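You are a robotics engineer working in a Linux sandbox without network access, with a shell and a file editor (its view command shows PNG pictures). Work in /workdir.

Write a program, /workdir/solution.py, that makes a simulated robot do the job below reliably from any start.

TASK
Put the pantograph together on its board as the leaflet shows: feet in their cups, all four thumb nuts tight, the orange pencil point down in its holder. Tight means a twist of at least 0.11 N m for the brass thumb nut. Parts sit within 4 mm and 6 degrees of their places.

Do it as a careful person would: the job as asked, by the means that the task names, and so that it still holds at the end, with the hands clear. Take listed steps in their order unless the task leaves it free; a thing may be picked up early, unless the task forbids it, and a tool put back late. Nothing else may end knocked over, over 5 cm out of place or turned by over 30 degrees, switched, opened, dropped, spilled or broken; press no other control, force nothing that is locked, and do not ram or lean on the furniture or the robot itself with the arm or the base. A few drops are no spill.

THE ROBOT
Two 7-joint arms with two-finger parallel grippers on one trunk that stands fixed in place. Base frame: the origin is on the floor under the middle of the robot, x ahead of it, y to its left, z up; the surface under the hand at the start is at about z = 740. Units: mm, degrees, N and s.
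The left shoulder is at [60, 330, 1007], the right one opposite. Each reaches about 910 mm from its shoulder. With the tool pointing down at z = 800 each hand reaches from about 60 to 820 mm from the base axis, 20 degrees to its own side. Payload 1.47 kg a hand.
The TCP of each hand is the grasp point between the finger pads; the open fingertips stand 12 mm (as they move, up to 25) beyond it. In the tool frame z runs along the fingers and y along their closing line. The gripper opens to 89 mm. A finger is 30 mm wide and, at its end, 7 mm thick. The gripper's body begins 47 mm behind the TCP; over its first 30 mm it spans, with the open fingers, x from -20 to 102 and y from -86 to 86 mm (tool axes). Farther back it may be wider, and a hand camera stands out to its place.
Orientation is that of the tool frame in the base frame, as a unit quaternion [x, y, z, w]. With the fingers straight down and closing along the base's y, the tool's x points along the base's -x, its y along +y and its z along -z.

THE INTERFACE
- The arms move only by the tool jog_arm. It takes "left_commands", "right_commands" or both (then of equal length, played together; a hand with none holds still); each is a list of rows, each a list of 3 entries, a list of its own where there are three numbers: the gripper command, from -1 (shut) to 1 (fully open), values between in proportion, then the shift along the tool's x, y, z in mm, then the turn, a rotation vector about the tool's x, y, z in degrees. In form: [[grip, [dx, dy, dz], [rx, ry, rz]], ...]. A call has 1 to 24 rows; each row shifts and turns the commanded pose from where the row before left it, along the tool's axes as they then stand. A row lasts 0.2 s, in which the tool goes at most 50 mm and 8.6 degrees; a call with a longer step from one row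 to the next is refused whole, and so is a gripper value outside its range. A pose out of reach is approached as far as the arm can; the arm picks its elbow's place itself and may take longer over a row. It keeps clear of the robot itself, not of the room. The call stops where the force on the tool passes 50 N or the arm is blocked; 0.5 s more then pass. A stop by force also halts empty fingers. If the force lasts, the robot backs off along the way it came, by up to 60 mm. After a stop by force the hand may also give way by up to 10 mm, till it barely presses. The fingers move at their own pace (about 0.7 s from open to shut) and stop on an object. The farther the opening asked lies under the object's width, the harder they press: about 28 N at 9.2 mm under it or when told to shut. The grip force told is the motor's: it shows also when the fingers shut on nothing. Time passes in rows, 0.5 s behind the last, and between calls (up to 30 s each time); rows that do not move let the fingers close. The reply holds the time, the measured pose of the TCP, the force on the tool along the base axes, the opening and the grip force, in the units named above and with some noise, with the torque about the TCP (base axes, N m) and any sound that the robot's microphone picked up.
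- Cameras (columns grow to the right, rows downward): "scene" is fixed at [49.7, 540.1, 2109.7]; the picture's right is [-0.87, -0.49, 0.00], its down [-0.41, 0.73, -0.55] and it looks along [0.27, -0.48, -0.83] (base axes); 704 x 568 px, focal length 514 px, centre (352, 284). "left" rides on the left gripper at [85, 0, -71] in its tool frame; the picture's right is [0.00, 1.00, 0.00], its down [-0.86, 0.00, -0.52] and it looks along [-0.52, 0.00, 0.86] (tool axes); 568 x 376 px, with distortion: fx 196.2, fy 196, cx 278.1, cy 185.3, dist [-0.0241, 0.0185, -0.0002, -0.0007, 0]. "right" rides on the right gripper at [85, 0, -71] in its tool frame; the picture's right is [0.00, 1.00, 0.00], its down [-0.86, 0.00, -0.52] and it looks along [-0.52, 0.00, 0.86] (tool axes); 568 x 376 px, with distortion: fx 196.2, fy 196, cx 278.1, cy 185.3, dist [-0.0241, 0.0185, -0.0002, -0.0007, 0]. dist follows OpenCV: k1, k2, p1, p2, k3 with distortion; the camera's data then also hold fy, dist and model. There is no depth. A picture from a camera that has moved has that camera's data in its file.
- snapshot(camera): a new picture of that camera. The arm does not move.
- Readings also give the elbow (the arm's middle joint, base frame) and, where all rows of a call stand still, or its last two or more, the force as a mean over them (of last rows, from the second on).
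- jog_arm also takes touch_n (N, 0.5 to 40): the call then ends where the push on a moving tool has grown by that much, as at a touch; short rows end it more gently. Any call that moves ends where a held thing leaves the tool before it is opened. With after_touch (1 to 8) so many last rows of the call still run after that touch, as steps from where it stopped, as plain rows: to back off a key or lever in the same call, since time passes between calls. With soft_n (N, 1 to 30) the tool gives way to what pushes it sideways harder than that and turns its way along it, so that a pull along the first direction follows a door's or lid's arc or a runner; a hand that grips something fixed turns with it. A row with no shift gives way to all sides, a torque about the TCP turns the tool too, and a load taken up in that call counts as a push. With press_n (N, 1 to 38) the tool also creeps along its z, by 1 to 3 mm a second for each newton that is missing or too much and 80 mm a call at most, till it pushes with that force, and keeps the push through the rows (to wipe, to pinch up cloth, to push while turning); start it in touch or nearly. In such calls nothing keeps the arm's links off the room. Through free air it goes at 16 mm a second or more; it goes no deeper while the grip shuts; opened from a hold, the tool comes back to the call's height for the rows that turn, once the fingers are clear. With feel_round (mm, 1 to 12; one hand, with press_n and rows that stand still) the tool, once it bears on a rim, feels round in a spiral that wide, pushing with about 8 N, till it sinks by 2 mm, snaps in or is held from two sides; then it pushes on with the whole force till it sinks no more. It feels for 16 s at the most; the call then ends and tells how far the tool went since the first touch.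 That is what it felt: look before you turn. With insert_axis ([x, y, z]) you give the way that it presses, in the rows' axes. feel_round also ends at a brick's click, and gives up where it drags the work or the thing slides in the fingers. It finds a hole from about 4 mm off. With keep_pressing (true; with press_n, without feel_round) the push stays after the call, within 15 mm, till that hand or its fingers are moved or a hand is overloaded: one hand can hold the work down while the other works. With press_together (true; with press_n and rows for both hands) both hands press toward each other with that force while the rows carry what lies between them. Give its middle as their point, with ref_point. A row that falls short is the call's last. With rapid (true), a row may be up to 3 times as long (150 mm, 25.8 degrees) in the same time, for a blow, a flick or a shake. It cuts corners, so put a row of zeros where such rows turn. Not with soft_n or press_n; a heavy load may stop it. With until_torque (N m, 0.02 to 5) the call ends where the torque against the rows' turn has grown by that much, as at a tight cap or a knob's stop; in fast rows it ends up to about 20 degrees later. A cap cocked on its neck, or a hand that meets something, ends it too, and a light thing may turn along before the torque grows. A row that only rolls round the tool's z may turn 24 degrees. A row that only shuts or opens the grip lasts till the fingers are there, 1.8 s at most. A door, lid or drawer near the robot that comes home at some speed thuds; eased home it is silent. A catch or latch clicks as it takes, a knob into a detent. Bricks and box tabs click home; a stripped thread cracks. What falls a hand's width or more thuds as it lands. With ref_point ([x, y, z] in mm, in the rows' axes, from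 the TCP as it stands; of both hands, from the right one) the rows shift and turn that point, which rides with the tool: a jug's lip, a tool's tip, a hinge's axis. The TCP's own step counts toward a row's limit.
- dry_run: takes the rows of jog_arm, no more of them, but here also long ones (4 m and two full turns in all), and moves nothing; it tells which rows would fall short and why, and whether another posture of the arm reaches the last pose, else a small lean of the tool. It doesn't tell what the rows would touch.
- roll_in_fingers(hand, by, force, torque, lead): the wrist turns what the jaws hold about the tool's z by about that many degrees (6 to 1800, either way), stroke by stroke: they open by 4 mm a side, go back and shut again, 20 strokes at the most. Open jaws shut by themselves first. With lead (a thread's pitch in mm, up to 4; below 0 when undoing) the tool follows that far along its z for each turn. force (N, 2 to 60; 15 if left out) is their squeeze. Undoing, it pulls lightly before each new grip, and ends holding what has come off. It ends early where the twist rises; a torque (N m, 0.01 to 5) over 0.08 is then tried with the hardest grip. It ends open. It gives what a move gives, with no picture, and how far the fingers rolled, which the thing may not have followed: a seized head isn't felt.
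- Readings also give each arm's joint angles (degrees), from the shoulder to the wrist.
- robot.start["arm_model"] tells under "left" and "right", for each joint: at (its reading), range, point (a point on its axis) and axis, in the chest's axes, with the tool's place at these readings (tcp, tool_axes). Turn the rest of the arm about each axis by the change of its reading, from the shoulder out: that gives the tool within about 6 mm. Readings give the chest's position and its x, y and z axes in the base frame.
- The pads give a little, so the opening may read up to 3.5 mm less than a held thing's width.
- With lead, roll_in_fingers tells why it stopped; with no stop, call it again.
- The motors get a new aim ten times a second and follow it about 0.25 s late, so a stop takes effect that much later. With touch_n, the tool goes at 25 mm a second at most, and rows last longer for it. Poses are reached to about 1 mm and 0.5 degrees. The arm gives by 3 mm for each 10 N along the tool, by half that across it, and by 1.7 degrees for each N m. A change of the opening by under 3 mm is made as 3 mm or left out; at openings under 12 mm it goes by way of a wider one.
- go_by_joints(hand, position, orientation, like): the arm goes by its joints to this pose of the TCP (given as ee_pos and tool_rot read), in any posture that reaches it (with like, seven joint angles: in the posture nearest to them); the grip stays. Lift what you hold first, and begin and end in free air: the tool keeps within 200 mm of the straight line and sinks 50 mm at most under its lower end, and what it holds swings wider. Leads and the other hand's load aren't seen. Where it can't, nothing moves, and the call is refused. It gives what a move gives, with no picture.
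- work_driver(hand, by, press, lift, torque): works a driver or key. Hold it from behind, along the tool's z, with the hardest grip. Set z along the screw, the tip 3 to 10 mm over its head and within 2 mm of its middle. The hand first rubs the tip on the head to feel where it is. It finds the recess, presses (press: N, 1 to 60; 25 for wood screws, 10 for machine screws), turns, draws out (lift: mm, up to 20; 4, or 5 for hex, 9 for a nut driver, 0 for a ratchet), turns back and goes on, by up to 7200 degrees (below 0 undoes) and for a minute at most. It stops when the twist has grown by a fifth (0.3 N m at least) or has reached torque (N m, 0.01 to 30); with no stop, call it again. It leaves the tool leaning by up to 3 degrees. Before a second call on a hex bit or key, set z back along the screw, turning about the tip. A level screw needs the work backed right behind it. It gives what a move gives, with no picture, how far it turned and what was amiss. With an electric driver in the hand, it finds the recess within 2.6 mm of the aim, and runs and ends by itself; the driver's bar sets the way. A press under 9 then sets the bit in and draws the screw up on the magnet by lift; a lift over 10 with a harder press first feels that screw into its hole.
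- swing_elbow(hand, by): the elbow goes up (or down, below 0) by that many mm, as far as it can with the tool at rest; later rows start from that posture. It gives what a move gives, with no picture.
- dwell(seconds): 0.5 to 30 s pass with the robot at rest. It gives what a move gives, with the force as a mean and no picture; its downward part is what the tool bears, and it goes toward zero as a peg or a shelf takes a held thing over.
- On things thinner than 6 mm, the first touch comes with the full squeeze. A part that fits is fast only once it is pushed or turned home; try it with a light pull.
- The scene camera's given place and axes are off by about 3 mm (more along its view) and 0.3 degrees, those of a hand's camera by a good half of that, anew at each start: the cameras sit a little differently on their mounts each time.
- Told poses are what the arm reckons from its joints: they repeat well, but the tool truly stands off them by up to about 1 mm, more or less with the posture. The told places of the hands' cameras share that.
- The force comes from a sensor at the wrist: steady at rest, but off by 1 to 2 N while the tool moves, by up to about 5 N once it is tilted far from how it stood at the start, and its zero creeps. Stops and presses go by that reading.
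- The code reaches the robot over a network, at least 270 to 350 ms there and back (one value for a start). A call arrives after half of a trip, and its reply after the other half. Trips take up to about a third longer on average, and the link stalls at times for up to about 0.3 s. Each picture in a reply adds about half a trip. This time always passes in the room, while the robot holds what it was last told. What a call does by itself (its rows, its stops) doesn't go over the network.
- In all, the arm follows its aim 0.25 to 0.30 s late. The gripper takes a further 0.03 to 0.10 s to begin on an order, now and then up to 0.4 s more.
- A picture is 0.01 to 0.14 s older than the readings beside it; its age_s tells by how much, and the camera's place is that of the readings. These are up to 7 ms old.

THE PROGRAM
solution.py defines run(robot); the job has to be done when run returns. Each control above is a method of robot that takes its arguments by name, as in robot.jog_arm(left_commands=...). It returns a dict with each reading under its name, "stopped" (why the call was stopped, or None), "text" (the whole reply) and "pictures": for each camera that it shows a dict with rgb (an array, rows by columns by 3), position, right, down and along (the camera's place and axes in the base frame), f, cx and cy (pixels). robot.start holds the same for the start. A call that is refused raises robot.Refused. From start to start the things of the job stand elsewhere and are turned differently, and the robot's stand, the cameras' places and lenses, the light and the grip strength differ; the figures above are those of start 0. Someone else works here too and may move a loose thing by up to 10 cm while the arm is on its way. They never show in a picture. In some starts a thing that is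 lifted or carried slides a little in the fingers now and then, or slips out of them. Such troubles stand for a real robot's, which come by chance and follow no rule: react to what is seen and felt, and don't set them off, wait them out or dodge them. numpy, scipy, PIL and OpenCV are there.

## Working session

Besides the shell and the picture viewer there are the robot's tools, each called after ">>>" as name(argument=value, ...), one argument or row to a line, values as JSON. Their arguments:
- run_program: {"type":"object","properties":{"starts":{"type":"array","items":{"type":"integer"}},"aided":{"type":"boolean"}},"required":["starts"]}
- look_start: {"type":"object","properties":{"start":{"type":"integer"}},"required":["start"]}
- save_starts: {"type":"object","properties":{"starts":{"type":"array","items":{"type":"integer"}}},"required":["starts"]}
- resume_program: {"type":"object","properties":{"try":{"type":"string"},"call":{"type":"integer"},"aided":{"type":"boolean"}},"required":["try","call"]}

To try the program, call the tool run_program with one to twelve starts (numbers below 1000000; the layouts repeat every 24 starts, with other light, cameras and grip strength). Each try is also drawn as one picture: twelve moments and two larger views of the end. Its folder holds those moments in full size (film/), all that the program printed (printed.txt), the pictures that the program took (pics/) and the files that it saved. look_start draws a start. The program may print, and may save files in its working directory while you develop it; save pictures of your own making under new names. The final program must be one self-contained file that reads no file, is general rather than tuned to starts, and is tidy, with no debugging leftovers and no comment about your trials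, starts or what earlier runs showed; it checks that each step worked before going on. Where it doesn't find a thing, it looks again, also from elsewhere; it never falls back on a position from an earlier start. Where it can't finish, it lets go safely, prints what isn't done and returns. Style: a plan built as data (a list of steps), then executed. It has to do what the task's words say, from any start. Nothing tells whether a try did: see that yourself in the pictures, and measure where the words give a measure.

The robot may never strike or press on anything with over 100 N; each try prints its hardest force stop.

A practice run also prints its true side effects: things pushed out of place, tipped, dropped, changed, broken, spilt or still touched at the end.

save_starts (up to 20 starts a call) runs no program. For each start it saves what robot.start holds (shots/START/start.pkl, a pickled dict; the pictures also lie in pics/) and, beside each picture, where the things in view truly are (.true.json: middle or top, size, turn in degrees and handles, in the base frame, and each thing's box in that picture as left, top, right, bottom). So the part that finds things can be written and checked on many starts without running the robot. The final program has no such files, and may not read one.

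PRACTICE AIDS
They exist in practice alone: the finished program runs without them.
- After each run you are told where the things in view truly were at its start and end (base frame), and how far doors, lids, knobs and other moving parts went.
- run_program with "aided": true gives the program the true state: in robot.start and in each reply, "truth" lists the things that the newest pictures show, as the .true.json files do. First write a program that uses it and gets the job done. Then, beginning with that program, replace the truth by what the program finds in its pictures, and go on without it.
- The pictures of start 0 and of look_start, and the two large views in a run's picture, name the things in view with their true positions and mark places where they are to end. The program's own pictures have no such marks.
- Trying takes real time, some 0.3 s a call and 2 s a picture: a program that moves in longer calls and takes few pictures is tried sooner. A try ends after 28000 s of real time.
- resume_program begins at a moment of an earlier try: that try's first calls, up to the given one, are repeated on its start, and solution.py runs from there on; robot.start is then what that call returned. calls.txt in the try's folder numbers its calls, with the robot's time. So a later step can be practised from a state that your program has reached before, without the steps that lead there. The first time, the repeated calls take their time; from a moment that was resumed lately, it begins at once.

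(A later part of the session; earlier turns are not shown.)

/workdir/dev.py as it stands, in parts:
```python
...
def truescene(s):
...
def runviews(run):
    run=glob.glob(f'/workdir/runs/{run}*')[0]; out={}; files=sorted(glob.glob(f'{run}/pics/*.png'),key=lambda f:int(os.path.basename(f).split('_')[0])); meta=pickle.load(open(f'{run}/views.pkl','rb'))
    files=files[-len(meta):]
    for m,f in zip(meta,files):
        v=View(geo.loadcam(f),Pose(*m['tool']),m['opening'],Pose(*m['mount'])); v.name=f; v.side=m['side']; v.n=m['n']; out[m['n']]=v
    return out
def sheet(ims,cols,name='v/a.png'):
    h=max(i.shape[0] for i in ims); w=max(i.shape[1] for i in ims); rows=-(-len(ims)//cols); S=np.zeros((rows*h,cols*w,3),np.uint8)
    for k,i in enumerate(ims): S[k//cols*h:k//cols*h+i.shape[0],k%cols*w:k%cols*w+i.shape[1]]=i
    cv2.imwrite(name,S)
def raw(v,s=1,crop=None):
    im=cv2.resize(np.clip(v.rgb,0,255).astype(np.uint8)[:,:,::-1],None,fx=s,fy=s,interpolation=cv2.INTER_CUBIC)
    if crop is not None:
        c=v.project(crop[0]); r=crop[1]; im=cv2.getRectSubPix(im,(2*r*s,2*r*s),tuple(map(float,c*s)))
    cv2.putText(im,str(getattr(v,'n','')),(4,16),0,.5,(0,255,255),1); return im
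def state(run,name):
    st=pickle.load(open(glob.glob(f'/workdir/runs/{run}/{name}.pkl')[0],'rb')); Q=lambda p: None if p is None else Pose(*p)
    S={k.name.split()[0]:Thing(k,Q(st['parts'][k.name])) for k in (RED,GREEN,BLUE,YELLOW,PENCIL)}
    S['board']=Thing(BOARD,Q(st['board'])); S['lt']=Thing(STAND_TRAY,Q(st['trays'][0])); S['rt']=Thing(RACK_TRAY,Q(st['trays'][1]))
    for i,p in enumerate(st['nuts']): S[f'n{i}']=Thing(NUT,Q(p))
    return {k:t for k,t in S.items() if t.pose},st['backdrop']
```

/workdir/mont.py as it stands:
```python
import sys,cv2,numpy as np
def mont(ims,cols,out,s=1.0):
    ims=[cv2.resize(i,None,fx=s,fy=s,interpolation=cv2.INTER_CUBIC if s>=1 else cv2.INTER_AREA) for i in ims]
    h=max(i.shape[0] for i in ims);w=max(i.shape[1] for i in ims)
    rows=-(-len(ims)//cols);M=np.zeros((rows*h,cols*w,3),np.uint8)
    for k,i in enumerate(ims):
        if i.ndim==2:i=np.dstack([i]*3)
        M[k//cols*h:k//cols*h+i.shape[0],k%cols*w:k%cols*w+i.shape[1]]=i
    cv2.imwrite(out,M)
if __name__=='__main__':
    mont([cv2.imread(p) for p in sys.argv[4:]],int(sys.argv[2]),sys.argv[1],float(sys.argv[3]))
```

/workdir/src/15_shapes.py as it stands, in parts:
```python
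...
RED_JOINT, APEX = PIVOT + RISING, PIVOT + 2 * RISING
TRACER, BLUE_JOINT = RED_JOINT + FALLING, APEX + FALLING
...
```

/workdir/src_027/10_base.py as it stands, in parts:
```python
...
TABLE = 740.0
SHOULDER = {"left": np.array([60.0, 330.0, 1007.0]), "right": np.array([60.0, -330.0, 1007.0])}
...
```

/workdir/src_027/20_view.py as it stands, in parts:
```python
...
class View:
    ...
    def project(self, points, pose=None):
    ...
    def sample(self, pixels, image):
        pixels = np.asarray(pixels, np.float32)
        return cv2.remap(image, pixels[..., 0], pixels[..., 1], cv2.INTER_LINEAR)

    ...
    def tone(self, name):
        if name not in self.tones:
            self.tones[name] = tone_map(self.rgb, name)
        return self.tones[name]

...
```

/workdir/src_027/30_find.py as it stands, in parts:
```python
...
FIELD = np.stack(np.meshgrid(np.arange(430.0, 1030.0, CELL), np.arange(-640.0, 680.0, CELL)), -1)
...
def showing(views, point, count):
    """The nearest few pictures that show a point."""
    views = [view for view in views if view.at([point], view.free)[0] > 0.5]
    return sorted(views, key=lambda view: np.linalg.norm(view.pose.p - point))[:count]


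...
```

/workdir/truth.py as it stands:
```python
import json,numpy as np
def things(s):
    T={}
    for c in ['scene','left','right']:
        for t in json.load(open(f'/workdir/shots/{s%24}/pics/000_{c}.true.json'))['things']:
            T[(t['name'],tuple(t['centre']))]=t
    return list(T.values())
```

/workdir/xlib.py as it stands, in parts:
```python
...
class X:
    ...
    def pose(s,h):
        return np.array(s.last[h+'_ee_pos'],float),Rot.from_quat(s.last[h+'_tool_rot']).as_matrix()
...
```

```bash
cd /workdir && cat src/20_view.py; cat dev.py
```

```text
# ---------------------------------------------------------------- pictures

def ramp(value, low, high):
    return np.clip((value - low) / (high - low), 0.0, 1.0).astype(np.float32)


def tone_map(rgb, tone):
    """For each pixel, how much it looks like that material, from 0 to 1."""
    r, g, b = np.moveaxis(cv2.GaussianBlur(rgb, (0, 0), 0.7), -1, 0)
    if tone == "red":
        return ramp((r - g - abs(g - b)) / (r + 15), 0.05, 0.55)
    if tone == "green":
        return ramp((g - np.maximum(r, b)) / (g + 15), 0.05, 0.35)
    if tone == "blue":
        return ramp((b - np.maximum(r, g)) / (b + 15), 0.2, 0.42)
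    if tone in ("brass", "yellow"):
        gold = ramp((g - b - 2 * np.maximum(0, g - 1.1 * r) - 2 * np.maximum(0, 0.55 * r - g)) / (g + 12), 0.28, 0.55)
        return gold if tone == "brass" else gold * ramp((g - b) / (r + 3), 0.55, 0.7)
    if tone == "reddish":
        return ramp((r - g) / (r + 5), 0.25, 0.45)
    if tone == "orange":
        return ramp((r - g) / (r + 5), 0.35, 0.52) * ramp((g - b) / (r + 5), 0.08, 0.2)
    if tone == "wood":
        return ramp((r - b) / (r + 15), 0.08, 0.22)
    brightest = np.maximum(np.maximum(r, g), b)
    around = cv2.blur(cv2.dilate(brightest, np.ones((25, 25), np.uint8)), (25, 25))
    dark = 1.0 - ramp(brightest / (around + 1.0), 0.22, 0.55)
    if tone == "black":
        return dark
    colour = (brightest - np.minimum(np.minimum(r, g), b)) / (brightest + 15)
    return (1.0 - dark) * (1.0 - ramp(colour, 0.1, 0.2))


def within(hull, pixels):
    sides = np.roll(hull, -1, 0) - hull
    cross = sides[:, 0] * (pixels[:, 1:] - hull[:, 1]) - sides[:, 1] * (pixels[:, :1] - hull[:, 0])
    return np.all(cross >= 0, 1) | np.all(cross <= 0, 1)


class View:
    """One picture of a hand camera, with the place it was taken from."""

    def __init__(self, picture, tool, opening, mount=Pose()):
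        rgb = np.asarray(picture["rgb"], np.float32)
        grey = np.median(rgb[-18:-3, 230:330].reshape(-1, 3), 0) + 1.0
        self.rgb = rgb * (grey[1] / grey)
        axes = np.array([picture["right"], picture["down"], picture["along"]], float).T
        self.pose = Pose(tool(CAMERA_IN_TOOL), Rotation.from_matrix(axes).as_matrix()) @ mount
        self.focal = np.array([picture["f"], picture.get("fy", picture["f"])], float)
        self.centre = np.array([picture["cx"], picture["cy"]], float)
        self.dist = np.array(picture.get("dist", np.zeros(5)), float)
        self.tool, self.tones = tool, {}
        self.free = np.zeros(rgb.shape[:2], np.float32)
        self.free[3:-3, 3:-3] = 1.0
        y, tip = opening / 2.0, finger_tip(opening)
        link = np.vstack([box((-15, 15), (y, y + 18), (tip - 42,)), box((-15, 15), (y, y + 58), (-52,))])
        for corners in [box(*spans) for spans in finger_boxes(opening)] + [link]:
            self.cover(tool(corners))
            self.cover(tool(corners * [1, -1, 1]))
        self.cover(tool(box((-20, 20), (-62, 62), (-44, -68))))

    def normalised(self, points, pose=None):
        pose = pose or self.pose
        q = (np.asarray(points, float) - pose.p) @ pose.R
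        return q[..., :2] / np.maximum(q[..., 2:], 1.0)

    def project(self, points, pose=None):
        n = self.normalised(points, pose)
        x, y = n[..., 0], n[..., 1]
        k1, k2, p1, p2, k3 = self.dist
        r2 = np.minimum(x * x + y * y, 3.6)
        gain = 1.0 + r2 * (k1 + r2 * (k2 + r2 * k3))
        near = np.clip(n, -2.0, 2.0)
        across = 2 * near[..., 0] * near[..., 1]
        u = x * gain + p1 * across + p2 * (r2 + 2 * near[..., 0] ** 2)
        v = y * gain + p2 * across + p1 * (r2 + 2 * near[..., 1] ** 2)
        return np.clip(np.stack([u, v], -1) * self.focal + self.centre, -9000.0, 9000.0)

    def sample(self, pixels, image):
        pixels = np.asarray(pixels, np.float32)
        return cv2.remap(image, pixels[..., 0], pixels[..., 1], cv2.INTER_LINEAR)

    def at(self, points, image):
        return self.sample(self.project(points)[None], image)[0]

    def tone(self, name):
        if name not in self.tones:
            self.tones[name] = tone_map(self.rgb, name)
        return self.tones[name]

    def paint(self, image, points, value, margin=0):
        hull = cv2.convexHull(np.round(self.project(points)).astype(np.int32))
        cv2.fillConvexPoly(image, hull, value)
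        if margin:
            cv2.polylines(image, [hull], True, value, 2 * margin)

    def cover(self, points, margin=3):
        """Leaves out the part of the picture that these points span."""
        self.paint(self.free, points, 0.0, margin)

    def without(self, things):
        """The picture with these things left out."""
        view = copy.copy(self)
        view.free = self.free.copy()
        for thing in things:
            for piece in thing.kind.solids if thing.pose else ():
                view.cover(thing.pose(piece.points), 2)
        return view

    def from_tool(self):
        """The picture as placed in the tool's frame."""
        view = copy.copy(self)
        view.pose = self.tool.inverse() @ self.pose
        return view

    def silhouette(self, points):
        """Points all round the outline of a convex piece."""
        order = cv2.convexHull(self.normalised(points).astype(np.float32) * 200, returnPoints=False)[:, 0]
        corners = points[np.append(order, order[0])]
        way = np.append(0.0, np.cumsum(np.linalg.norm(np.diff(self.project(corners), axis=0), axis=1)))
        count = int(np.clip(way[-1] / 2.0, 16, 300))
        marks = np.arange(count) * way[-1] / count
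        return np.stack([np.interp(marks, way, corners[:, k]) for k in range(3)], 1)

    def outlines(self, kind, pose):
        """For each piece, the visible points of its outline, their pixels and their outward directions."""
        eye = pose.inverse()(self.pose.p)
        hulls = [(other, cv2.convexHull(self.project(pose(other.points)).astype(np.float32))[:, 0]) for other in kind.solids]
        for piece in kind.fitted:
            if piece.hole:
                points = piece.points[:32]
                middle = points.mean(0)
                if np.sign(middle[2]) * unit(eye - middle)[2] < 0.4:
                    continue
                wall_seen = np.sum((points - middle) * (eye - points), 1) < 0
                points = pose(np.where(wall_seen[:, None], piece.points[-32:], points))
            else:
                points = self.silhouette(pose(piece.points))
            pixels = self.project(points)
            normals = unit(np.roll(pixels, -1, 0) - np.roll(pixels, 1, 0) + 1e-9)[:, ::-1] * [1.0, -1.0]
            normals *= np.sign(np.sum(normals * (pixels - pixels.mean(0))))
            seen = self.sample(pixels[None], self.free)[0] > 0.99
            if piece.tone == "brass" and abs(unit(eye)[2]) > 0.89:      # seen this flat, its wall mirrors the ground
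                seen &= abs(pose.inverse()(points)[:, 2] - (piece.high if eye[2] > 0 else piece.low)) < 1.2
            for other, hull in hulls if seen.sum() >= 4 else ():
                in_front = (eye[2] > piece.high <= other.low + 0.01) or (eye[2] < piece.low >= other.high - 0.01)
                if other is not piece and (in_front or other.tone == piece.tone and not piece.hole):
                    seen &= ~within(hull, pixels + 1.5 * normals)
            if seen.sum() >= 4:
                yield piece, points[seen], pixels[seen], normals[seen]

    def edges(self, piece, ground, pixels, normals, reach):
        """Where along the normals the picture shows a piece's edge, in pixels, and how clearly."""
        steps = np.arange(-reach - 3.0, reach + 3.01, 0.5)
        lines = pixels[:, None] + steps[None, :, None] * normals[:, None]
        colour = self.sample(lines, self.rgb)
        if piece.tone == "other":
            usual = self.sample(lines[:, -4:], self.tone(ground)) > 0.5
            usual = np.median(colour[:, -4:][usual] if usual.any() else colour[:, -1], 0)
            tone = ramp(np.linalg.norm(colour - usual, axis=-1) / (np.linalg.norm(usual) + 15), 0.12, 0.45)
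        else:
            tone = self.sample(lines, self.tone(piece.tone))
        fall = (tone[:, 3:-9] - tone[:, 9:-3]) * self.sample(lines, self.free)[:, 9:-3]
        best = np.argmax(fall * (1.0 - 0.3 * (steps[6:-6] / reach) ** 2), 1)
        rows = np.arange(len(best))
        mix = np.array([[1.0, 0.5, 0.2], [-1.0, 0.5, 0.2], [0.0, -1.0, 0.2]], np.float32)
        offset = steps[6:-6][best]
        for _ in range(2):
            across = offset[:, None] + np.arange(-2.5, 2.51, 0.5)
            window = self.sample(pixels[:, None] + across[..., None] * normals[:, None], self.rgb) @ mix
            outside = window[:, -2:].mean(1)
            contrast = window[:, :2].mean(1) - outside
            share = np.einsum("nsc,nc->ns", window - outside[:, None], contrast) / (np.sum(contrast ** 2, 1)[:, None] + 1.0)
            offset = offset + np.clip(0.5 * np.clip(share[:, 1:-1], 0.0, 1.0).sum(1) - 2.25, -0.8, 0.8)
        return pixels + normals * offset[:, None], np.clip(fall[rows, best], 0.0, 1.0)


def nudged(pose, change):
    return pose @ Pose(change[:3], turn(change[3:6]))


def fit(kind, pose, views, slack, reaches=(6, 4, 2, 1.5), mount=None):
    """Lays a model's outlines on the pictures; gives the pose and the share of them that is borne out.

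    `slack` is how far each of the six freedoms may be expected to be off, in the thing's own axes.
    With `mount`, the slack of the camera on its mount, that is fitted too and given as a third result.
    """
    slack = np.concatenate([slack, np.full(6, 1e-4) if mount is None else mount, [0.25]]).astype(float)
    free = np.flatnonzero(slack > 1e-3)
    change, support = np.zeros(13), 0.0
    cameras = [view.pose for view in views]
    for reach in reaches:
        now = nudged(pose, change)
        found = []
        for view, camera in zip(views, cameras):
            parts = [(now.inverse()(points), normals, *view.edges(piece, kind.tone, pixels, normals, reach),
                      np.full(len(points), float(not piece.hole and piece.tone != "other")))
                     for piece, points, pixels, normals in view.outlines(kind, now)]
            if parts:
                found.append((view, camera, *map(np.concatenate, zip(*parts))))
        if not found:
            break
        strength = np.concatenate([item[5] for item in found])
        weight = np.where(strength > 0.25, strength, 0.0)

        def misses(change):
            placed, seat = nudged(pose, change), nudged(Pose(), change[6:12])
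            return np.concatenate([np.sum((view.project(placed(points), camera @ seat) - goal) * normals, 1) + swells * change[12]
                                   for view, camera, points, normals, goal, _, swells in found])

        miss = misses(change)
        slope = np.stack([(misses(change + np.eye(13)[i] * 0.02) - miss) / 0.02 for i in free], 1)
        step = np.zeros(len(free))
        for scale in np.geomspace(reach, max(0.5, reach / 4.0), 5):
            trust = weight / (1.0 + ((miss + slope @ step) / scale) ** 2) ** 2
            prior = 1.0 / slack[free] ** 2
            step = -np.linalg.solve(slope.T * trust @ slope + np.diag(prior), slope.T * trust @ miss + prior * change[free])
        change[free] += step
        support = float(np.mean(np.minimum(1.0, 1.5 * weight) * np.exp(-(misses(change) / 1.2) ** 2)))
        support *= min(1.0, len(weight) / 24.0)
        for view, camera in zip(views, cameras):
            view.pose = nudged(camera, change[6:12])
    if mount is None:
        return nudged(pose, change), support
    return nudged(pose, change), support, nudged(Pose(), change[6:12])
import glob,json,os,sys,time
exec(''.join(open(f).read() for f in sorted(glob.glob('/workdir/src/[0-4]*.py'))))
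import geo
from truth import things
from mont import mont
NOM=Pose(CAMERA_IN_TOOL,np.array([[0,1,0],[-.8558,0,-.5173],[-.5173,0,.8558]]).T)
def loadview(p,opening=89):
    c=geo.loadcam(p); cam=Pose(c['position'],Rotation.from_matrix(np.array([c['right'],c['down'],c['along']]).T).as_matrix())
    v=View(c,cam@NOM.inverse(),opening); v.name=p; v.side='left' if 'left' in p else 'right'; return v
def dataset(run):
    f=sorted(glob.glob(f'{run}/pics/*.png'))[3:]; p=f'{run}/shots.json'
    if os.path.exists(p): tags=[t[0] for t in json.load(open(p))]
    else: tags=['survey' if geo.loadcam(q)['position'][2]>1030 else '?' for q in f]
    out=[]
    for t,q in zip(tags,f): v=loadview(q); v.tag=t; out.append(v)
    return out
def draw(v,items,s=3,crop=None,edges=True):
    im=cv2.resize(np.clip(v.rgb*(0.6+0.4*v.free[...,None]),0,255).astype(np.uint8)[:,:,::-1],None,fx=s,fy=s,interpolation=cv2.INTER_CUBIC)
    for kind,pose in items:
        for pc,P,px,N in v.outlines(kind,pose):
            for q in px: cv2.circle(im,tuple(np.round((q+.5)*s-.5).astype(int).tolist()),1 if s>3 else 0,(255,0,255),-1)
            if edges:
                for q,w in zip(*v.edges(pc,kind.tone,px,N,2)):
                    if w>.25: cv2.circle(im,tuple(np.round((q+.5)*s-.5).astype(int).tolist()),1 if s>3 else 0,(255,255,0),-1)
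    if crop is not None:
        c=v.project(crop[0]); r=crop[1]; im=cv2.getRectSubPix(im,(2*r*s,2*r*s),tuple(map(float,c*s)))
    return im
np.set_printoptions(precision=2,suppress=True,linewidth=200)
RUNS=sorted(glob.glob('/workdir/runs/00[78]_start*'))
def calibrated(run):
    s=int(run.split('start')[1]); V=dataset(run); t=[t for t in things(s) if t['name']=='pantograph board'][0]; B=flat(*t['centre'][:2],752,t['yaw'])
    for side in('left','right'): B,_,_=fit(BOARD,B,[v for v in V if v.side==side],(2,2,0,0,0,.5),(5,3,2,1.5),mount=(1.5,1.5,2,.2,.2,.2))
    return s,V,B
def truepose(s,k):
    t=[t for t in things(s) if t['name'].split()[0]==k.name.split()[0]][0]
    return flat(*t['centre'],t['yaw'])@Pose([0,0,-{RED:2,GREEN:2,BLUE:-3,YELLOW:0}[k]])
def truescene(s):
    T=things(s); D={}
    for t in T: D.setdefault(t['name'].split()[0],[]).append(t)
    b=D['pantograph'][0] if D['pantograph'][0]['name'].endswith('board') else D['pantograph'][1]
    S=dict(board=Thing(BOARD,flat(*b['centre'][:2],752,b['yaw'])))
    for k in (RED,GREEN,BLUE,YELLOW):
        p=truepose(s,k); t=D[k.name.split()[0]][0]
        if t['tilt']>60: p=Pose(np.array(t['centre'])+[0,3,0],p.R)@spun([-t['tilt'],0,0])
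        elif t['tilt']>2: p=p@spun([0,(1 if k is GREEN else -1)*t['tilt'],0])
        S[k.name.split()[0]]=Thing(k,p)
    j=D.get('jumbo',[dict(centre=[704,325,801],yaw=-101)])[0]; S['pencil']=Thing(PENCIL,Pose([*j['centre'][:2],749]))
    S['lt']=Thing(STAND_TRAY,flat(*j['centre'][:2],749,j['yaw']+90)@Pose([0,-60,0]))
    u=D.get('upper',[None])[0]; S['rt']=Thing(RACK_TRAY,flat(*u['centre'][:2],749,u['yaw']+90) if u else Pose([*S['yellow'].pose.p[:2],749],S['yellow'].pose.R))
    for i,t in enumerate(D['brass']):
        loc=S['rt'].pose.inverse()(t['centre']); out=S['rt'].pose.R@([np.sign(loc[0]),0,0] if abs(loc[0])-140>abs(loc[1])-90 else [0,np.sign(loc[1]),0])
        S[f'n{i}']=Thing(NUT,Pose(t['centre'],turn(np.cross(UP,out)*t['tilt']))@Pose([0,0,2]))
    return S
def between(a,b,z): return flat(*((a+b)/2)[:2],z,bearing(b-a))
import pickle
def runviews(run):
    run=glob.glob(f'/workdir/runs/{run}*')[0]; out={}; files=sorted(glob.glob(f'{run}/pics/*.png'),key=lambda f:int(os.path.basename(f).split('_')[0])); meta=pickle.load(open(f'{run}/views.pkl','rb'))
    files=files[-len(meta):]
    for m,f in zip(meta,files):
        v=View(geo.loadcam(f),Pose(*m['tool']),m['opening'],Pose(*m['mount'])); v.name=f; v.side=m['side']; v.n=m['n']; out[m['n']]=v
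    return out
def sheet(ims,cols,name='v/a.png'):
    h=max(i.shape[0] for i in ims); w=max(i.shape[1] for i in ims); rows=-(-len(ims)//cols); S=np.zeros((rows*h,cols*w,3),np.uint8)
    for k,i in enumerate(ims): S[k//cols*h:k//cols*h+i.shape[0],k%cols*w:k%cols*w+i.shape[1]]=i
    cv2.imwrite(name,S)
def raw(v,s=1,crop=None):
    im=cv2.resize(np.clip(v.rgb,0,255).astype(np.uint8)[:,:,::-1],None,fx=s,fy=s,interpolation=cv2.INTER_CUBIC)
    if crop is not None:
        c=v.project(crop[0]); r=crop[1]; im=cv2.getRectSubPix(im,(2*r*s,2*r*s),tuple(map(float,c*s)))
    cv2.putText(im,str(getattr(v,'n','')),(4,16),0,.5,(0,255,255),1); return im
def state(run,name):
    st=pickle.load(open(glob.glob(f'/workdir/runs/{run}/{name}.pkl')[0],'rb')); Q=lambda p: None if p is None else Pose(*p)
    S={k.name.split()[0]:Thing(k,Q(st['parts'][k.name])) for k in (RED,GREEN,BLUE,YELLOW,PENCIL)}
    S['board']=Thing(BOARD,Q(st['board'])); S['lt']=Thing(STAND_TRAY,Q(st['trays'][0])); S['rt']=Thing(RACK_TRAY,Q(st['trays'][1]))
    for i,p in enumerate(st['nuts']): S[f'n{i}']=Thing(NUT,Q(p))
    return {k:t for k,t in S.items() if t.pose},st['backdrop']
```

```bash
cd /workdir && cat > t19.py <<'E'
from dev import *
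for s in range(24):
    S=truescene(s); B=S['board'].pose
    out=[]
    for n,p in (('mid',RED_JOINT),('apex',APEX),('tr',TRACER),('foot',BLUE_JOINT)):
        q=B(p); d=min((np.linalg.norm((q-SHOULDER[k])[:2]),k[0]) for k in SHOULDER); out.append(f'{n} {d[0]:.0f}{d[1]}')
    print(s,B.p.round(),round(B.yaw),*out)
E
python3 t19.py; grep -hE "\] stroke" runs/027_start*/log.txt | awk '{print $5,$(NF-2),$NF}' | sort | uniq -c | sort -k3 | head -40
```

```text
0 [738. 100. 752.] -91 mid 713l apex 809l tr 651l foot 753l
1 [658.  76. 752.] 87 mid 655r apex 563l tr 714l foot 614l
2 [715.  45. 752.] -95 mid 710l apex 806l tr 650l foot 741r
3 [726.  65. 752.] -91 mid 709l apex 807l tr 653l foot 756l
4 [694.   7. 752.] -92 mid 697l apex 798l tr 648l foot 710r
5 [717.  89. 752.] -88 mid 690l apex 789l tr 636l foot 740l
6 [702. 126. 752.] -92 mid 675l apex 768l tr 609l foot 709l
7 [664. 119. 752.] -87 mid 630l apex 729l tr 576l foot 681l
8 [707.  47. 752.] -88 mid 690l apex 792l tr 643l foot 742r
9 [684. 125. 752.] -174 mid 749l apex 720l tr 651l foot 615l
10 [712.  61. 752.] -93 mid 700l apex 797l tr 641l foot 744l
11 [682.   3. 752.] 4 mid 615l apex 639l tr 666r foot 741l
12 [685.  53. 752.] -90 mid 671l apex 771l tr 620l foot 723r
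13 [695. -43. 752.] -94 mid 719l apex 795r tr 652r foot 690r
14 [641.  59. 752.] -93 mid 632l apex 731l tr 577l foot 682l
15 [658.  63. 752.] -82 mid 629l apex 735l tr 593l foot 702l
16 [714. 118. 752.] -94 mid 691l apex 783l tr 623l foot 722l
17 [656.  10. 752.] -91 mid 658l apex 761l tr 613l foot 677r
18 [677.  79. 752.] 1 mid 575l apex 616l tr 677l foot 711l
19 [686. -32. 752.] 176 mid 766r apex 666r tr 715l foot 635r
20 [701.  50. 752.] -87 mid 682l apex 785l tr 636l foot 739r
21 [ 684. -100.  752.] 0 mid 588r apex 689l tr 629r foot 724r
22 [674.  63. 752.] -84 mid 648l apex 752l tr 607l foot 715l
23 [650.  96. 752.] -90 mid 626l apex 725l tr 571l foot 675l
      1 left t145.0> 64.00
      1 left t150.0> 64.00
      1 right t150.0> 64.00
      1 left t150.0> 80.00
      1 left t150.0> 96.00
      1 right t155.0> 80.00
      1 right t155.0> 96.00
      3 left t155.0> 96.00
      1 right t165.0> 112.00
      4 left t165.0> 112.00
      1 left t165.0> 128.00
      1 left t170.0> 256.00
      2 left t175.0> 224.00
      7 right t180.0> 240.00
     15 left t180.0> 240.00
```

```bash
cd /workdir && for s in 19 16; do echo == $s; grep -E "RETRY|SOUND|STOP|pick|put_down|find_nut|nut_spots|review|STEP" runs/027_start$s/log.txt | sed -n '/STEP 4/,$p' | cut -c1-170 | head -90; done
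```

```text
== 19
[892s c330 p72] STEP 4 set the yellow bar in its place None 575.30
[927s c341 p75] nut_spots (. . .) -> ([ 724. -388.  755.] [ 568. -328.  755.])
[928s c341 p75] find_nut (. . .) [ 724. -388.  755.] -> <[ 723.4 -388.   760. ] y0.0 t0.9>
[971s c359 p77] pick thumb nut right 1138 <[ 723.3 -387.6  778.8] y-75.0 t155.0> (. . .) -> None
[1026s c372 p79] STOP right stopped in row 8 (right hand): the force on the tool changed by as much as was asked; the commanded pose now lies on the row's line, as far al
[1034s c373 p79] STOP right stopped in row 4 (right hand): the force on the tool changed by as much as was asked; the commanded pose now lies on the row's line, as far al
[1102s c394 p82] STEP 5 set a nut on the red bar's middle stud None 687.40
[1948s c529 p85] STOP right stopped in row 7 (right hand): the torque grew by the amount asked; the commanded pose is now the measured one
[2027s c553 p88] STEP 6 tighten the nut on the red bar's middle stud None 1013.20
[2056s c564 p91] nut_spots (. . .) -> ([ 589. -340.  755.] [ 457. -601.  755.])
[2056s c564 p91] find_nut (. . .) [ 589. -340.  755.] -> <[ 588.4 -339.7  760.4] y0.5 t1.0>
[2092s c578 p93] pick thumb nut right 1058 <[ 588.6 -340.4  777.5] y-75.0 t170.0> (. . .) -> None
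[2145s c591 p95] STOP right stopped in row 8 (right hand): the force on the tool changed by as much as was asked; the commanded pose now lies on the row's line, as far al
[2153s c592 p95] STOP right stopped in row 3 (right hand): the force on the tool changed by as much as was asked; the commanded pose now lies on the row's line, as far al
[2184s c599 p95] STOP right stopped in row 7 (right hand): the force on the tool changed by as much as was asked; the commanded pose now lies on the row's line, as far al
[2193s c600 p95] STOP right stopped in row 4 (right hand): the force on the tool changed by as much as was asked; the commanded pose now lies on the row's line, as far al
[2224s c607 p95] STOP right stopped in row 6 (right hand): the force on the tool changed by as much as was asked; the commanded pose now lies on the row's line, as far al
[2233s c608 p95] STOP right stopped in row 4 (right hand): the force on the tool changed by as much as was asked; the commanded pose now lies on the row's line, as far al
[2304s c630 p98] STEP 7 set a nut on the red bar's end stud None 1144.20
[2994s c710 p101] STOP right stopped in row 4 (right hand): the torque grew by the amount asked; the commanded pose is now the measured one
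[3066s c735 p104] STEP 8 tighten the nut on the red bar's end stud None 1400.80
[3093s c745 p107] nut_spots (. . .) -> ([ 535. -364.  755.])
[3093s c745 p107] find_nut (. . .) [ 535. -364.  755.] -> <[ 533.1 -364.8  753. ] y-179.7 t97.3>
[3132s c758 p109] pick thumb nut right 1488 <[ 519.5 -371.   773.7] y-178.8 t163.4> (. . .) -> None
[3202s c773 p110] STOP right stopped in row 8 (right hand): the force on the tool changed by as much as was asked; the commanded pose now lies on the row's line, as far a
[3209s c775 p110] put_down <[565.7 -79.4 763.8] y120.0 t20.0> -> None
[3236s c788 p113] nut_spots (. . .) -> ([565. -82. 755.])
[3236s c788 p113] find_nut (. . .) [565. -82. 755.] -> <[566.7 -81.2 763.5] y0.3 t1.7>
[3284s c803 p115] pick thumb nut left 1058 <[566.8 -82.3 780.5] y-75.0 t170.0> (. . .) -> None
[3331s c816 p117] STOP left stopped in row 8 (left hand): the force on the tool changed by as much as was asked; the commanded pose now lies on the row's line, as far alo
[3339s c817 p117] STOP left stopped in row 4 (left hand): the force on the tool changed by as much as was asked; the commanded pose now lies on the row's line, as far alo
[3396s c836 p120] STEP 9 set a nut on the green bar's tracer stud None 1585.70
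[4270s c953 p123] STOP left stopped in row 11 (left hand): the torque grew by the amount asked; the commanded pose is now the measured one
[4331s c975 p126] STEP 10 tighten the nut on the green bar's tracer stud None 1903.80
[4361s c988 p129] nut_spots (. . .) -> ([ 820. -424.  755.])
[4362s c988 p129] find_nut (. . .) [ 820. -424.  755.] -> <[ 821.5 -425.6  751. ] y-0.3 t1.5>
[4386s c999 p130] STOP right stopped in row 4 (right hand): the held thing left the tool; the commanded pose is now the measured one
[4386s c999 p130] pick TROUBLE the thumb nut did not come up: stopped in row 4 (right hand): the held thing left the tool; the commanded pose is now the measured one
[4386s c999 p130] RETRY set a nut on the green bar's foot stud the thumb nut did not come up: stopped in row 4 (right hand): the held thing left the tool; the commanded p
[4454s c1032 p139] nut_spots (. . .) -> ([ 826. -430.  755.])
[4454s c1032 p139] find_nut (. . .) [ 826. -430.  755.] -> <[ 827.8 -431.5  750.8] y0.9 t2.7>
[4492s c1048 p141] pick thumb nut right 1138 <[ 827.2 -431.4  769.8] y-15.0 t155.0> (. . .) -> None
[4500s c1049 p141] STOP right stopped in row 14 (right hand): the held thing left the tool; the commanded pose is now the measured one
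[4500s c1049 p141] RETRY set a nut on the green bar's foot stud the right hand did not get to [605. -36. 837.]: stopped in row 14 (right hand): the held thing left the to
[4559s c1079 p149] nut_spots [..] -> ([ 688. -265.  755.])
[4559s c1079 p149] review -> None
[4627s c1108 p158] nut_spots (. . .) -> ()
[4627s c1108 p158] RETRY set a nut on the green bar's foot stud the thumb nut is not to be found
[4688s c1136 p167] nut_spots (. . .) -> ([ 691. -265.  755.])
[4689s c1136 p167] find_nut (. . .) [ 691. -265.  755.] -> <[ 688.5 -265.1  756. ] y0.0 t178.2>
[4731s c1153 p169] pick thumb nut right 1936 <[ 684.5 -258.   777. ] y120.0 t170.0> (. . .) -> None
[4737s c1154 p169] STOP right stopped in row 5 (right hand): the held thing left the tool; the commanded pose is now the measured one
[4737s c1154 p169] put_down TROUBLE the right hand did not get to [563. -96. 791.]: stopped in row 5 (right hand): the held thing left the tool; the commanded pose is now
[4737s c1154 p169] RETRY set a nut on the green bar's foot stud the right hand did not get to [563. -96. 791.]: stopped in row 5 (right hand): the held thing left the too
[4801s c1184 p178] nut_spots (. . .) -> ([ 628. -166.  755.])
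[4802s c1184 p178] find_nut (. . .) [ 628. -166.  755.] -> <[ 625.7 -165.5  754.5] y-18.1 t86.5>
[4843s c1196 p180] pick thumb nut right 1323 <[ 619.3 -184.6  770.3] y-107.8 t153.5> (. . .) -> None
[4876s c1202 p180] STOP right stopped in row 7 (right hand): the held thing left the tool; the commanded pose is now the measured one
[4876s c1202 p180] put_down TROUBLE the right hand did not get to [562. -93. 797.]: stopped in row 7 (right hand): the held thing left the tool; the commanded pose is now
[4876s c1202 p180] RETRY set a nut on the green bar's foot stud the right hand did not get to [562. -93. 797.]: stopped in row 7 (right hand): the held thing left the too
[4938s c1233 p188] nut_spots [..] -> ()
[4938s c1233 p188] review -> None
[5006s c1264 p197] nut_spots (. . .) -> ([ 565. -103.  755.])
[5007s c1264 p197] find_nut (. . .) [ 565. -103.  755.] -> <[ 565.8 -103.9  764.8] y1.1 t36.6>
[5063s c1282 p199] pick thumb nut left 914 <[ 566.4 -103.4  784.6] y52.2 t158.4> (. . .) -> None
[5087s c1287 p200] STOP left stopped in row 8 (left hand): the force on the tool changed by as much as was asked; the commanded pose now lies on the row's line, as far al
[5095s c1289 p200] put_down <[637.9  39.7 763. ] y80.0 t10.0> -> None
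[5118s c1301 p203] nut_spots (. . .) -> ([640.  41. 755.])
[5118s c1301 p203] find_nut (. . .) [640.  41. 755.] -> <[638.8  40.4 762.1] y-0.0 t0.5>
[5171s c1318 p205] pick thumb nut right 1034 <[637.1  40.3 780. ] y0.0 t175.0> (. . .) -> None
[5218s c1331 p207] STOP right stopped in row 8 (right hand): the force on the tool changed by as much as was asked; the commanded pose now lies on the row's line, as far 
[5225s c1332 p207] STOP right stopped in row 3 (right hand): the force on the tool changed by as much as was asked; the commanded pose now lies on the row's line, as far 
[5255s c1339 p207] STOP right stopped in row 6 (right hand): the force on the tool changed by as much as was asked; the commanded pose now lies on the row's line, as far 
[5263s c1340 p207] STOP right stopped in row 4 (right hand): the force on the tool changed by as much as was asked; the commanded pose now lies on the row's line, as far 
[5293s c1347 p207] STOP right stopped in row 7 (right hand): the force on the tool changed by as much as was asked; the commanded pose now lies on the row's line, as far 
[5303s c1348 p207] STOP right stopped in row 4 (right hand): the force on the tool changed by as much as was asked; the commanded pose now lies on the row's line, as far 
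[5350s c1364 p210] STEP 11 set a nut on the green bar's foot stud None 2591.50
[6029s c1443 p213] STOP right stopped in row 3 (right hand): the torque grew by the amount asked; the commanded pose is now the measured one
[6089s c1466 p216] STEP 12 tighten the nut on the green bar's foot stud None 2844.50
[6148s c1492 p221] pick pencil left 33 <[714.2 415.1 853.4] y-75.0 t178.9> (. . .) -> None
[6210s c1508 p223] STOP left stopped in row 7 (left hand): the force on the tool changed by as much as was asked; the commanded pose now lies on the row's line, as far al
[6246s c1521 p226] STEP 13 set the pencil in its holder None 2939.20
== 16
[929s c339 p75] STEP 4 set the yellow bar in its place None 594.00
[965s c353 p78] nut_spots (. . .) -> ([ 661. -238.  755.] [ 664. -220.  755.])
[965s c353 p78] find_nut (. . .) [ 661. -238.  755.] -> <[ 660.5 -234.8  760.5] y0.0 t0.6>
[1018s c371 p80] pick thumb nut left 1247 <[ 651.8 -232.4  779.2] y-15.0 t135.0> (. . .) -> None
[1023s c372 p80] STOP left stopped in row 6 (left hand): the held thing left the tool; the commanded pose is now the measured one
[1023s c372 p80] RETRY set a nut on the red bar's middle stud the left hand did not get to [713. 212. 838.]: stopped in row 6 (left hand): the held thing left the tool; t
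[1102s c406 p89] nut_spots (. . .) -> ([ 673. -181.  755.])
[1124s c416 p92] nut_spots (. . .) -> ([ 673. -178.  755.])
[1125s c416 p92] find_nut (. . .) [ 673. -178.  755.] -> <[ 672.5 -178.4  761.9] y0.9 t36.7>
[1126s c416 p92] RETRY set a nut on the red bar's middle stud no hand can get a useful grip on the thumb nut
[1181s c447 p100] nut_spots [..] -> ([ 610. -223.  755.] [ 703. -328.  755.] [ 841. -331.  755.])
[1181s c447 p100] review -> None
[1254s c479 p109] nut_spots (. . .) -> ([ 673. -178.  755.])
[1255s c479 p109] find_nut (. . .) [ 673. -178.  755.] -> <[ 672.2 -178.3  762. ] y0.4 t37.2>
[1256s c479 p109] RETRY set a nut on the red bar's middle stud no hand can get a useful grip on the thumb nut
[1330s c510 p118] nut_spots (. . .) -> ([ 706. -331.  755.] [ 475. -514.  755.] [ 553. -574.  755.])
[1331s c510 p118] find_nut (. . .) [ 706. -331.  755.] -> <[ 704.9 -328.1  751.1] y0.2 t1.4>
[1373s c524 p120] pick thumb nut right 982 <[ 704.3 -330.2  768.4] y75.0 t175.0> (. . .) -> None
[1401s c529 p121] STOP right stopped in row 8 (right hand): the force on the tool changed by as much as was asked; the commanded pose now lies on the row's line, as far a
[1409s c531 p121] put_down <[614.  20. 762.] y-20.0 t0.0> -> None
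[1435s c541 p124] nut_spots (. . .) -> ([616.  20. 755.])
[1435s c541 p124] find_nut (. . .) [616.  20. 755.] -> <[614.9  20.4 763.4] y-0.0 t1.5>
[1474s c553 p126] pick thumb nut left 1058 <[615.5  20.  780.5] y-45.0 t170.0> (. . .) -> None
[1527s c566 p128] STOP left stopped in row 9 (left hand): the force on the tool changed by as much as was asked; the commanded pose now lies on the row's line, as far alo
[1534s c567 p128] STOP left stopped in row 3 (left hand): the force on the tool changed by as much as was asked; the commanded pose now lies on the row's line, as far alo
[1562s c574 p128] STOP left stopped in row 8 (left hand): the force on the tool changed by as much as was asked; the commanded pose now lies on the row's line, as far alo
[1567s c575 p128] STOP left stopped in row 2 (left hand): the force on the tool changed by as much as was asked; the commanded pose now lies on the row's line, as far alo
[1594s c587 p131] STEP 5 set a nut on the red bar's middle stud None 1050.10
[2228s c665 p134] STOP left stopped in row 12 (left hand): the torque grew by the amount asked; the commanded pose is now the measured one
[2294s c688 p137] STEP 6 tighten the nut on the red bar's middle stud None 1315.80
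[2329s c701 p140] nut_spots (. . .) -> ([ 673. -178.  755.])
[2329s c701 p140] find_nut (. . .) [ 673. -178.  755.] -> <[ 672.3 -178.5  762. ] y-6.2 t36.9>
[2330s c701 p140] RETRY set a nut on the red bar's end stud no hand can get a useful grip on the thumb nut
[2414s c731 p149] nut_spots (. . .) -> ([ 673. -178.  755.])
[2414s c731 p149] find_nut (. . .) [ 673. -178.  755.] -> <[ 672.5 -178.4  761.9] y-6.5 t37.3>
[2415s c731 p149] RETRY set a nut on the red bar's end stud no hand can get a useful grip on the thumb nut
[2473s c760 p157] nut_spots [..] -> ([ 610. -223.  755.] [ 841. -331.  755.])
[2473s c760 p157] review -> None
[2562s c795 p166] nut_spots (. . .) -> ([ 844. -331.  755.])
[2563s c795 p166] find_nut (. . .) [ 844. -331.  755.] -> <[ 843.7 -329.9  751. ] y-0.0 t2.3>
[2605s c810 p168] pick thumb nut right 1217 <[ 841.3 -332.1  770.9] y45.0 t140.0> (. . .) -> None
[2629s c815 p169] STOP right stopped in row 8 (right hand): the force on the tool changed by as much as was asked; the commanded pose now lies on the row's line, as far a
[2635s c817 p169] put_down <[686. -40. 762.] y100.0 t0.0> -> None
[2657s c827 p172] nut_spots (. . .) -> ([688. -40. 755.] [ 604. -253.  755.])
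[2657s c827 p172] find_nut (. . .) [688. -40. 755.] -> <[686.6 -39.5 763.2] y-0.0 t0.8>
[2712s c847 p174] pick thumb nut left 1138 <[686.4 -38.9 781.8] y-75.0 t155.0> (. . .) -> None
[2762s c860 p176] STOP left stopped in row 9 (left hand): the force on the tool changed by as much as was asked; the commanded pose now lies on the row's line, as far alo
[2769s c861 p176] STOP left stopped in row 4 (left hand): the force on the tool changed by as much as was asked; the commanded pose now lies on the row's line, as far alo
[2837s c880 p179] STEP 7 set a nut on the red bar's end stud None 1670.40
[3891s c1019 p182] STOP left stopped in row 4 (left hand): the torque grew by the amount asked; the commanded pose is now the measured one
[4007s c1050 p185] STEP 8 tighten the nut on the red bar's end stud None 2027.20
[4034s c1061 p188] nut_spots (. . .) -> ([ 673. -178.  755.])
[4034s c1061 p188] find_nut (. . .) [ 673. -178.  755.] -> <[ 672.3 -178.5  762. ] y-6.5 t37.6>
[4035s c1061 p188] RETRY set a nut on the green bar's tracer stud no hand can get a useful grip on the thumb nut
[4111s c1094 p197] nut_spots (. . .) -> ([ 673. -178.  755.])
[4112s c1094 p197] find_nut (. . .) [ 673. -178.  755.] -> <[ 672.4 -178.4  761.6] y-6.2 t36.8>
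[4113s c1094 p197] RETRY set a nut on the green bar's tracer stud no hand can get a useful grip on the thumb nut
[4163s c1122 p205] nut_spots [..] -> ([ 607. -223.  755.])
[4163s c1122 p205] review -> None
[4244s c1154 p214] nut_spots (. . .) -> ([ 610. -226.  755.] [ 607. -208.  755.])
[4244s c1154 p214] find_nut (. . .) [ 610. -226.  755.] -> <[ 607.2 -223.8  760.5] y0.0 t2.7>
[4286s c1170 p216] pick thumb nut left 1141 <[ 603.8 -219.7  779.3] y-45.0 t155.0> (. . .) -> None
[4336s c1185 p218] STOP left stopped in row 8 (left hand): the force on the tool changed by as much as was asked; the commanded pose now lies on the row's line, as far al
[4342s c1186 p218] STOP left stopped in row 3 (left hand): the force on the tool changed by as much as was asked; the commanded pose now lies on the row's line, as far al
[4368s c1193 p218] STOP left stopped in row 8 (left hand): the force on the tool changed by as much as was asked; the commanded pose now lies on the row's line, as far al
[4374s c1194 p218] STOP left stopped in row 2 (left hand): the force on the tool changed by as much as was asked; the commanded pose now lies on the row's line, as far al
[4402s c1207 p221] STEP 9 set a nut on the green bar's tracer stud None 2310.90
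[5107s c1289 p224] STOP left stopped in row 3 (left hand): the torque grew by the amount asked; the commanded pose is now the measured one
[5176s c1313 p227] STEP 10 tighten the nut on the green bar's tracer stud None 2583.80
[5202s c1326 p230] nut_spots (. . .) -> ([ 673. -178.  755.])
[5202s c1326 p230] find_nut (. . .) [ 673. -178.  755.] -> <[ 672.3 -178.6  761.7] y-12.5 t37.0>
[5203s c1326 p230] RETRY set a nut on the green bar's foot stud no hand can get a useful grip on the thumb nut
[5279s c1358 p239] nut_spots (. . .) -> ([ 673. -178.  755.])
[5279s c1358 p239] find_nut (. . .) [ 673. -178.  755.] -> <[ 672.3 -178.6  762.3] y-6.4 t36.6>
[5280s c1358 p239] RETRY set a nut on the green bar's foot stud no hand can get a useful grip on the thumb nut
[5339s c1386 p247] nut_spots [..] -> ()
[5339s c1386 p247] review -> None
[5415s c1415 p256] nut_spots (. . .) -> ([ 673. -178.  755.])
[5415s c1415 p256] find_nut (. . .) [ 673. -178.  755.] -> <[ 672.3 -178.4  761.9] y-12.5 t36.9>
[5416s c1415 p256] RETRY set a nut on the green bar's foot stud no hand can get a useful grip on the thumb nut
[5479s c1443 p265] nut_spots (. . .) -> ([ 673. -178.  755.])
[5480s c1443 p265] find_nut (. . .) [ 673. -178.  755.] -> <[ 672.5 -178.5  761.7] y-6.6 t37.0>
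[5480s c1443 p265] RETRY set a nut on the green bar's foot stud no hand can get a useful grip on the thumb nut
[5545s c1471 p274] nut_spots (. . .) -> ([ 673. -178.  755.])
[5545s c1471 p274] find_nut (. . .) [ 673. -178.  755.] -> <[ 672.4 -178.3  761.8] y-12.4 t36.9>
[5546s c1471 p274] RETRY set a nut on the green bar's foot stud no hand can get a useful grip on the thumb nut
[5600s c1499 p282] nut_spots [..] -> ()
[5600s c1499 p282] review -> None
[5671s c1528 p291] nut_spots (. . .) -> ([ 673. -178.  755.])
[5671s c1528 p291] find_nut (. . .) [ 673. -178.  755.] -> <[ 672.4 -178.6  761.9] y-12.4 t36.9>
```

```bash
cd /workdir && cat > t20.py <<'E'
from dev import *
def score_at(views,p,z=15):
    total = weight = 0.0
    for view in views:
        pixels = view.project(np.dstack([FIELD, np.full(FIELD.shape[:2], TABLE + z)]))
        seen = view.sample(pixels, view.free) / (1.0 + np.sum((FIELD - view.pose.p[:2]) ** 2, -1) / 200.0 ** 2) ** 2
        total, weight = total + seen * view.sample(pixels, view.tone("brass")), weight + seen
    brass = (total / (weight + 0.05)).astype(np.float32)
    score = cv2.GaussianBlur(brass, (0, 0), 2.0) - 0.7 * cv2.GaussianBlur(brass, (0, 0), 7.0)
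    return score[np.linalg.norm(FIELD-p[:2],axis=-1)<12].max()
ims=[]
for run,st,ns,p in (('027_start16','s10',range(240,248),[672.4,-178.4,762]),('027_start19','s10',range(181,189),[565.8,-103.9,764.8])):
    V=runviews(run); S,bd=state(run,st); p=np.array(p)
    vs=[V[n] for n in ns]
    print(run,[round(score_at(vs,p,z),2) for z in (10,15,22,30)])
    for v in showing(vs,p,4):
        ims.append(raw(v,5,(p,30))); t=(v.tone('brass')*255).astype(np.uint8); c=v.project(p)
        ims.append(cv2.resize(cv2.getRectSubPix(np.dstack([t]*3),(60,60),tuple(map(float,c))),(300,300)))
sheet(ims,4)
E
python3 t20.py
```

```text
027_start16 [np.float32(0.7), np.float32(0.73), np.float32(0.73), np.float32(0.66)]
027_start19 [np.float32(0.63), np.float32(0.67), np.float32(0.67), np.float32(0.61)]
```

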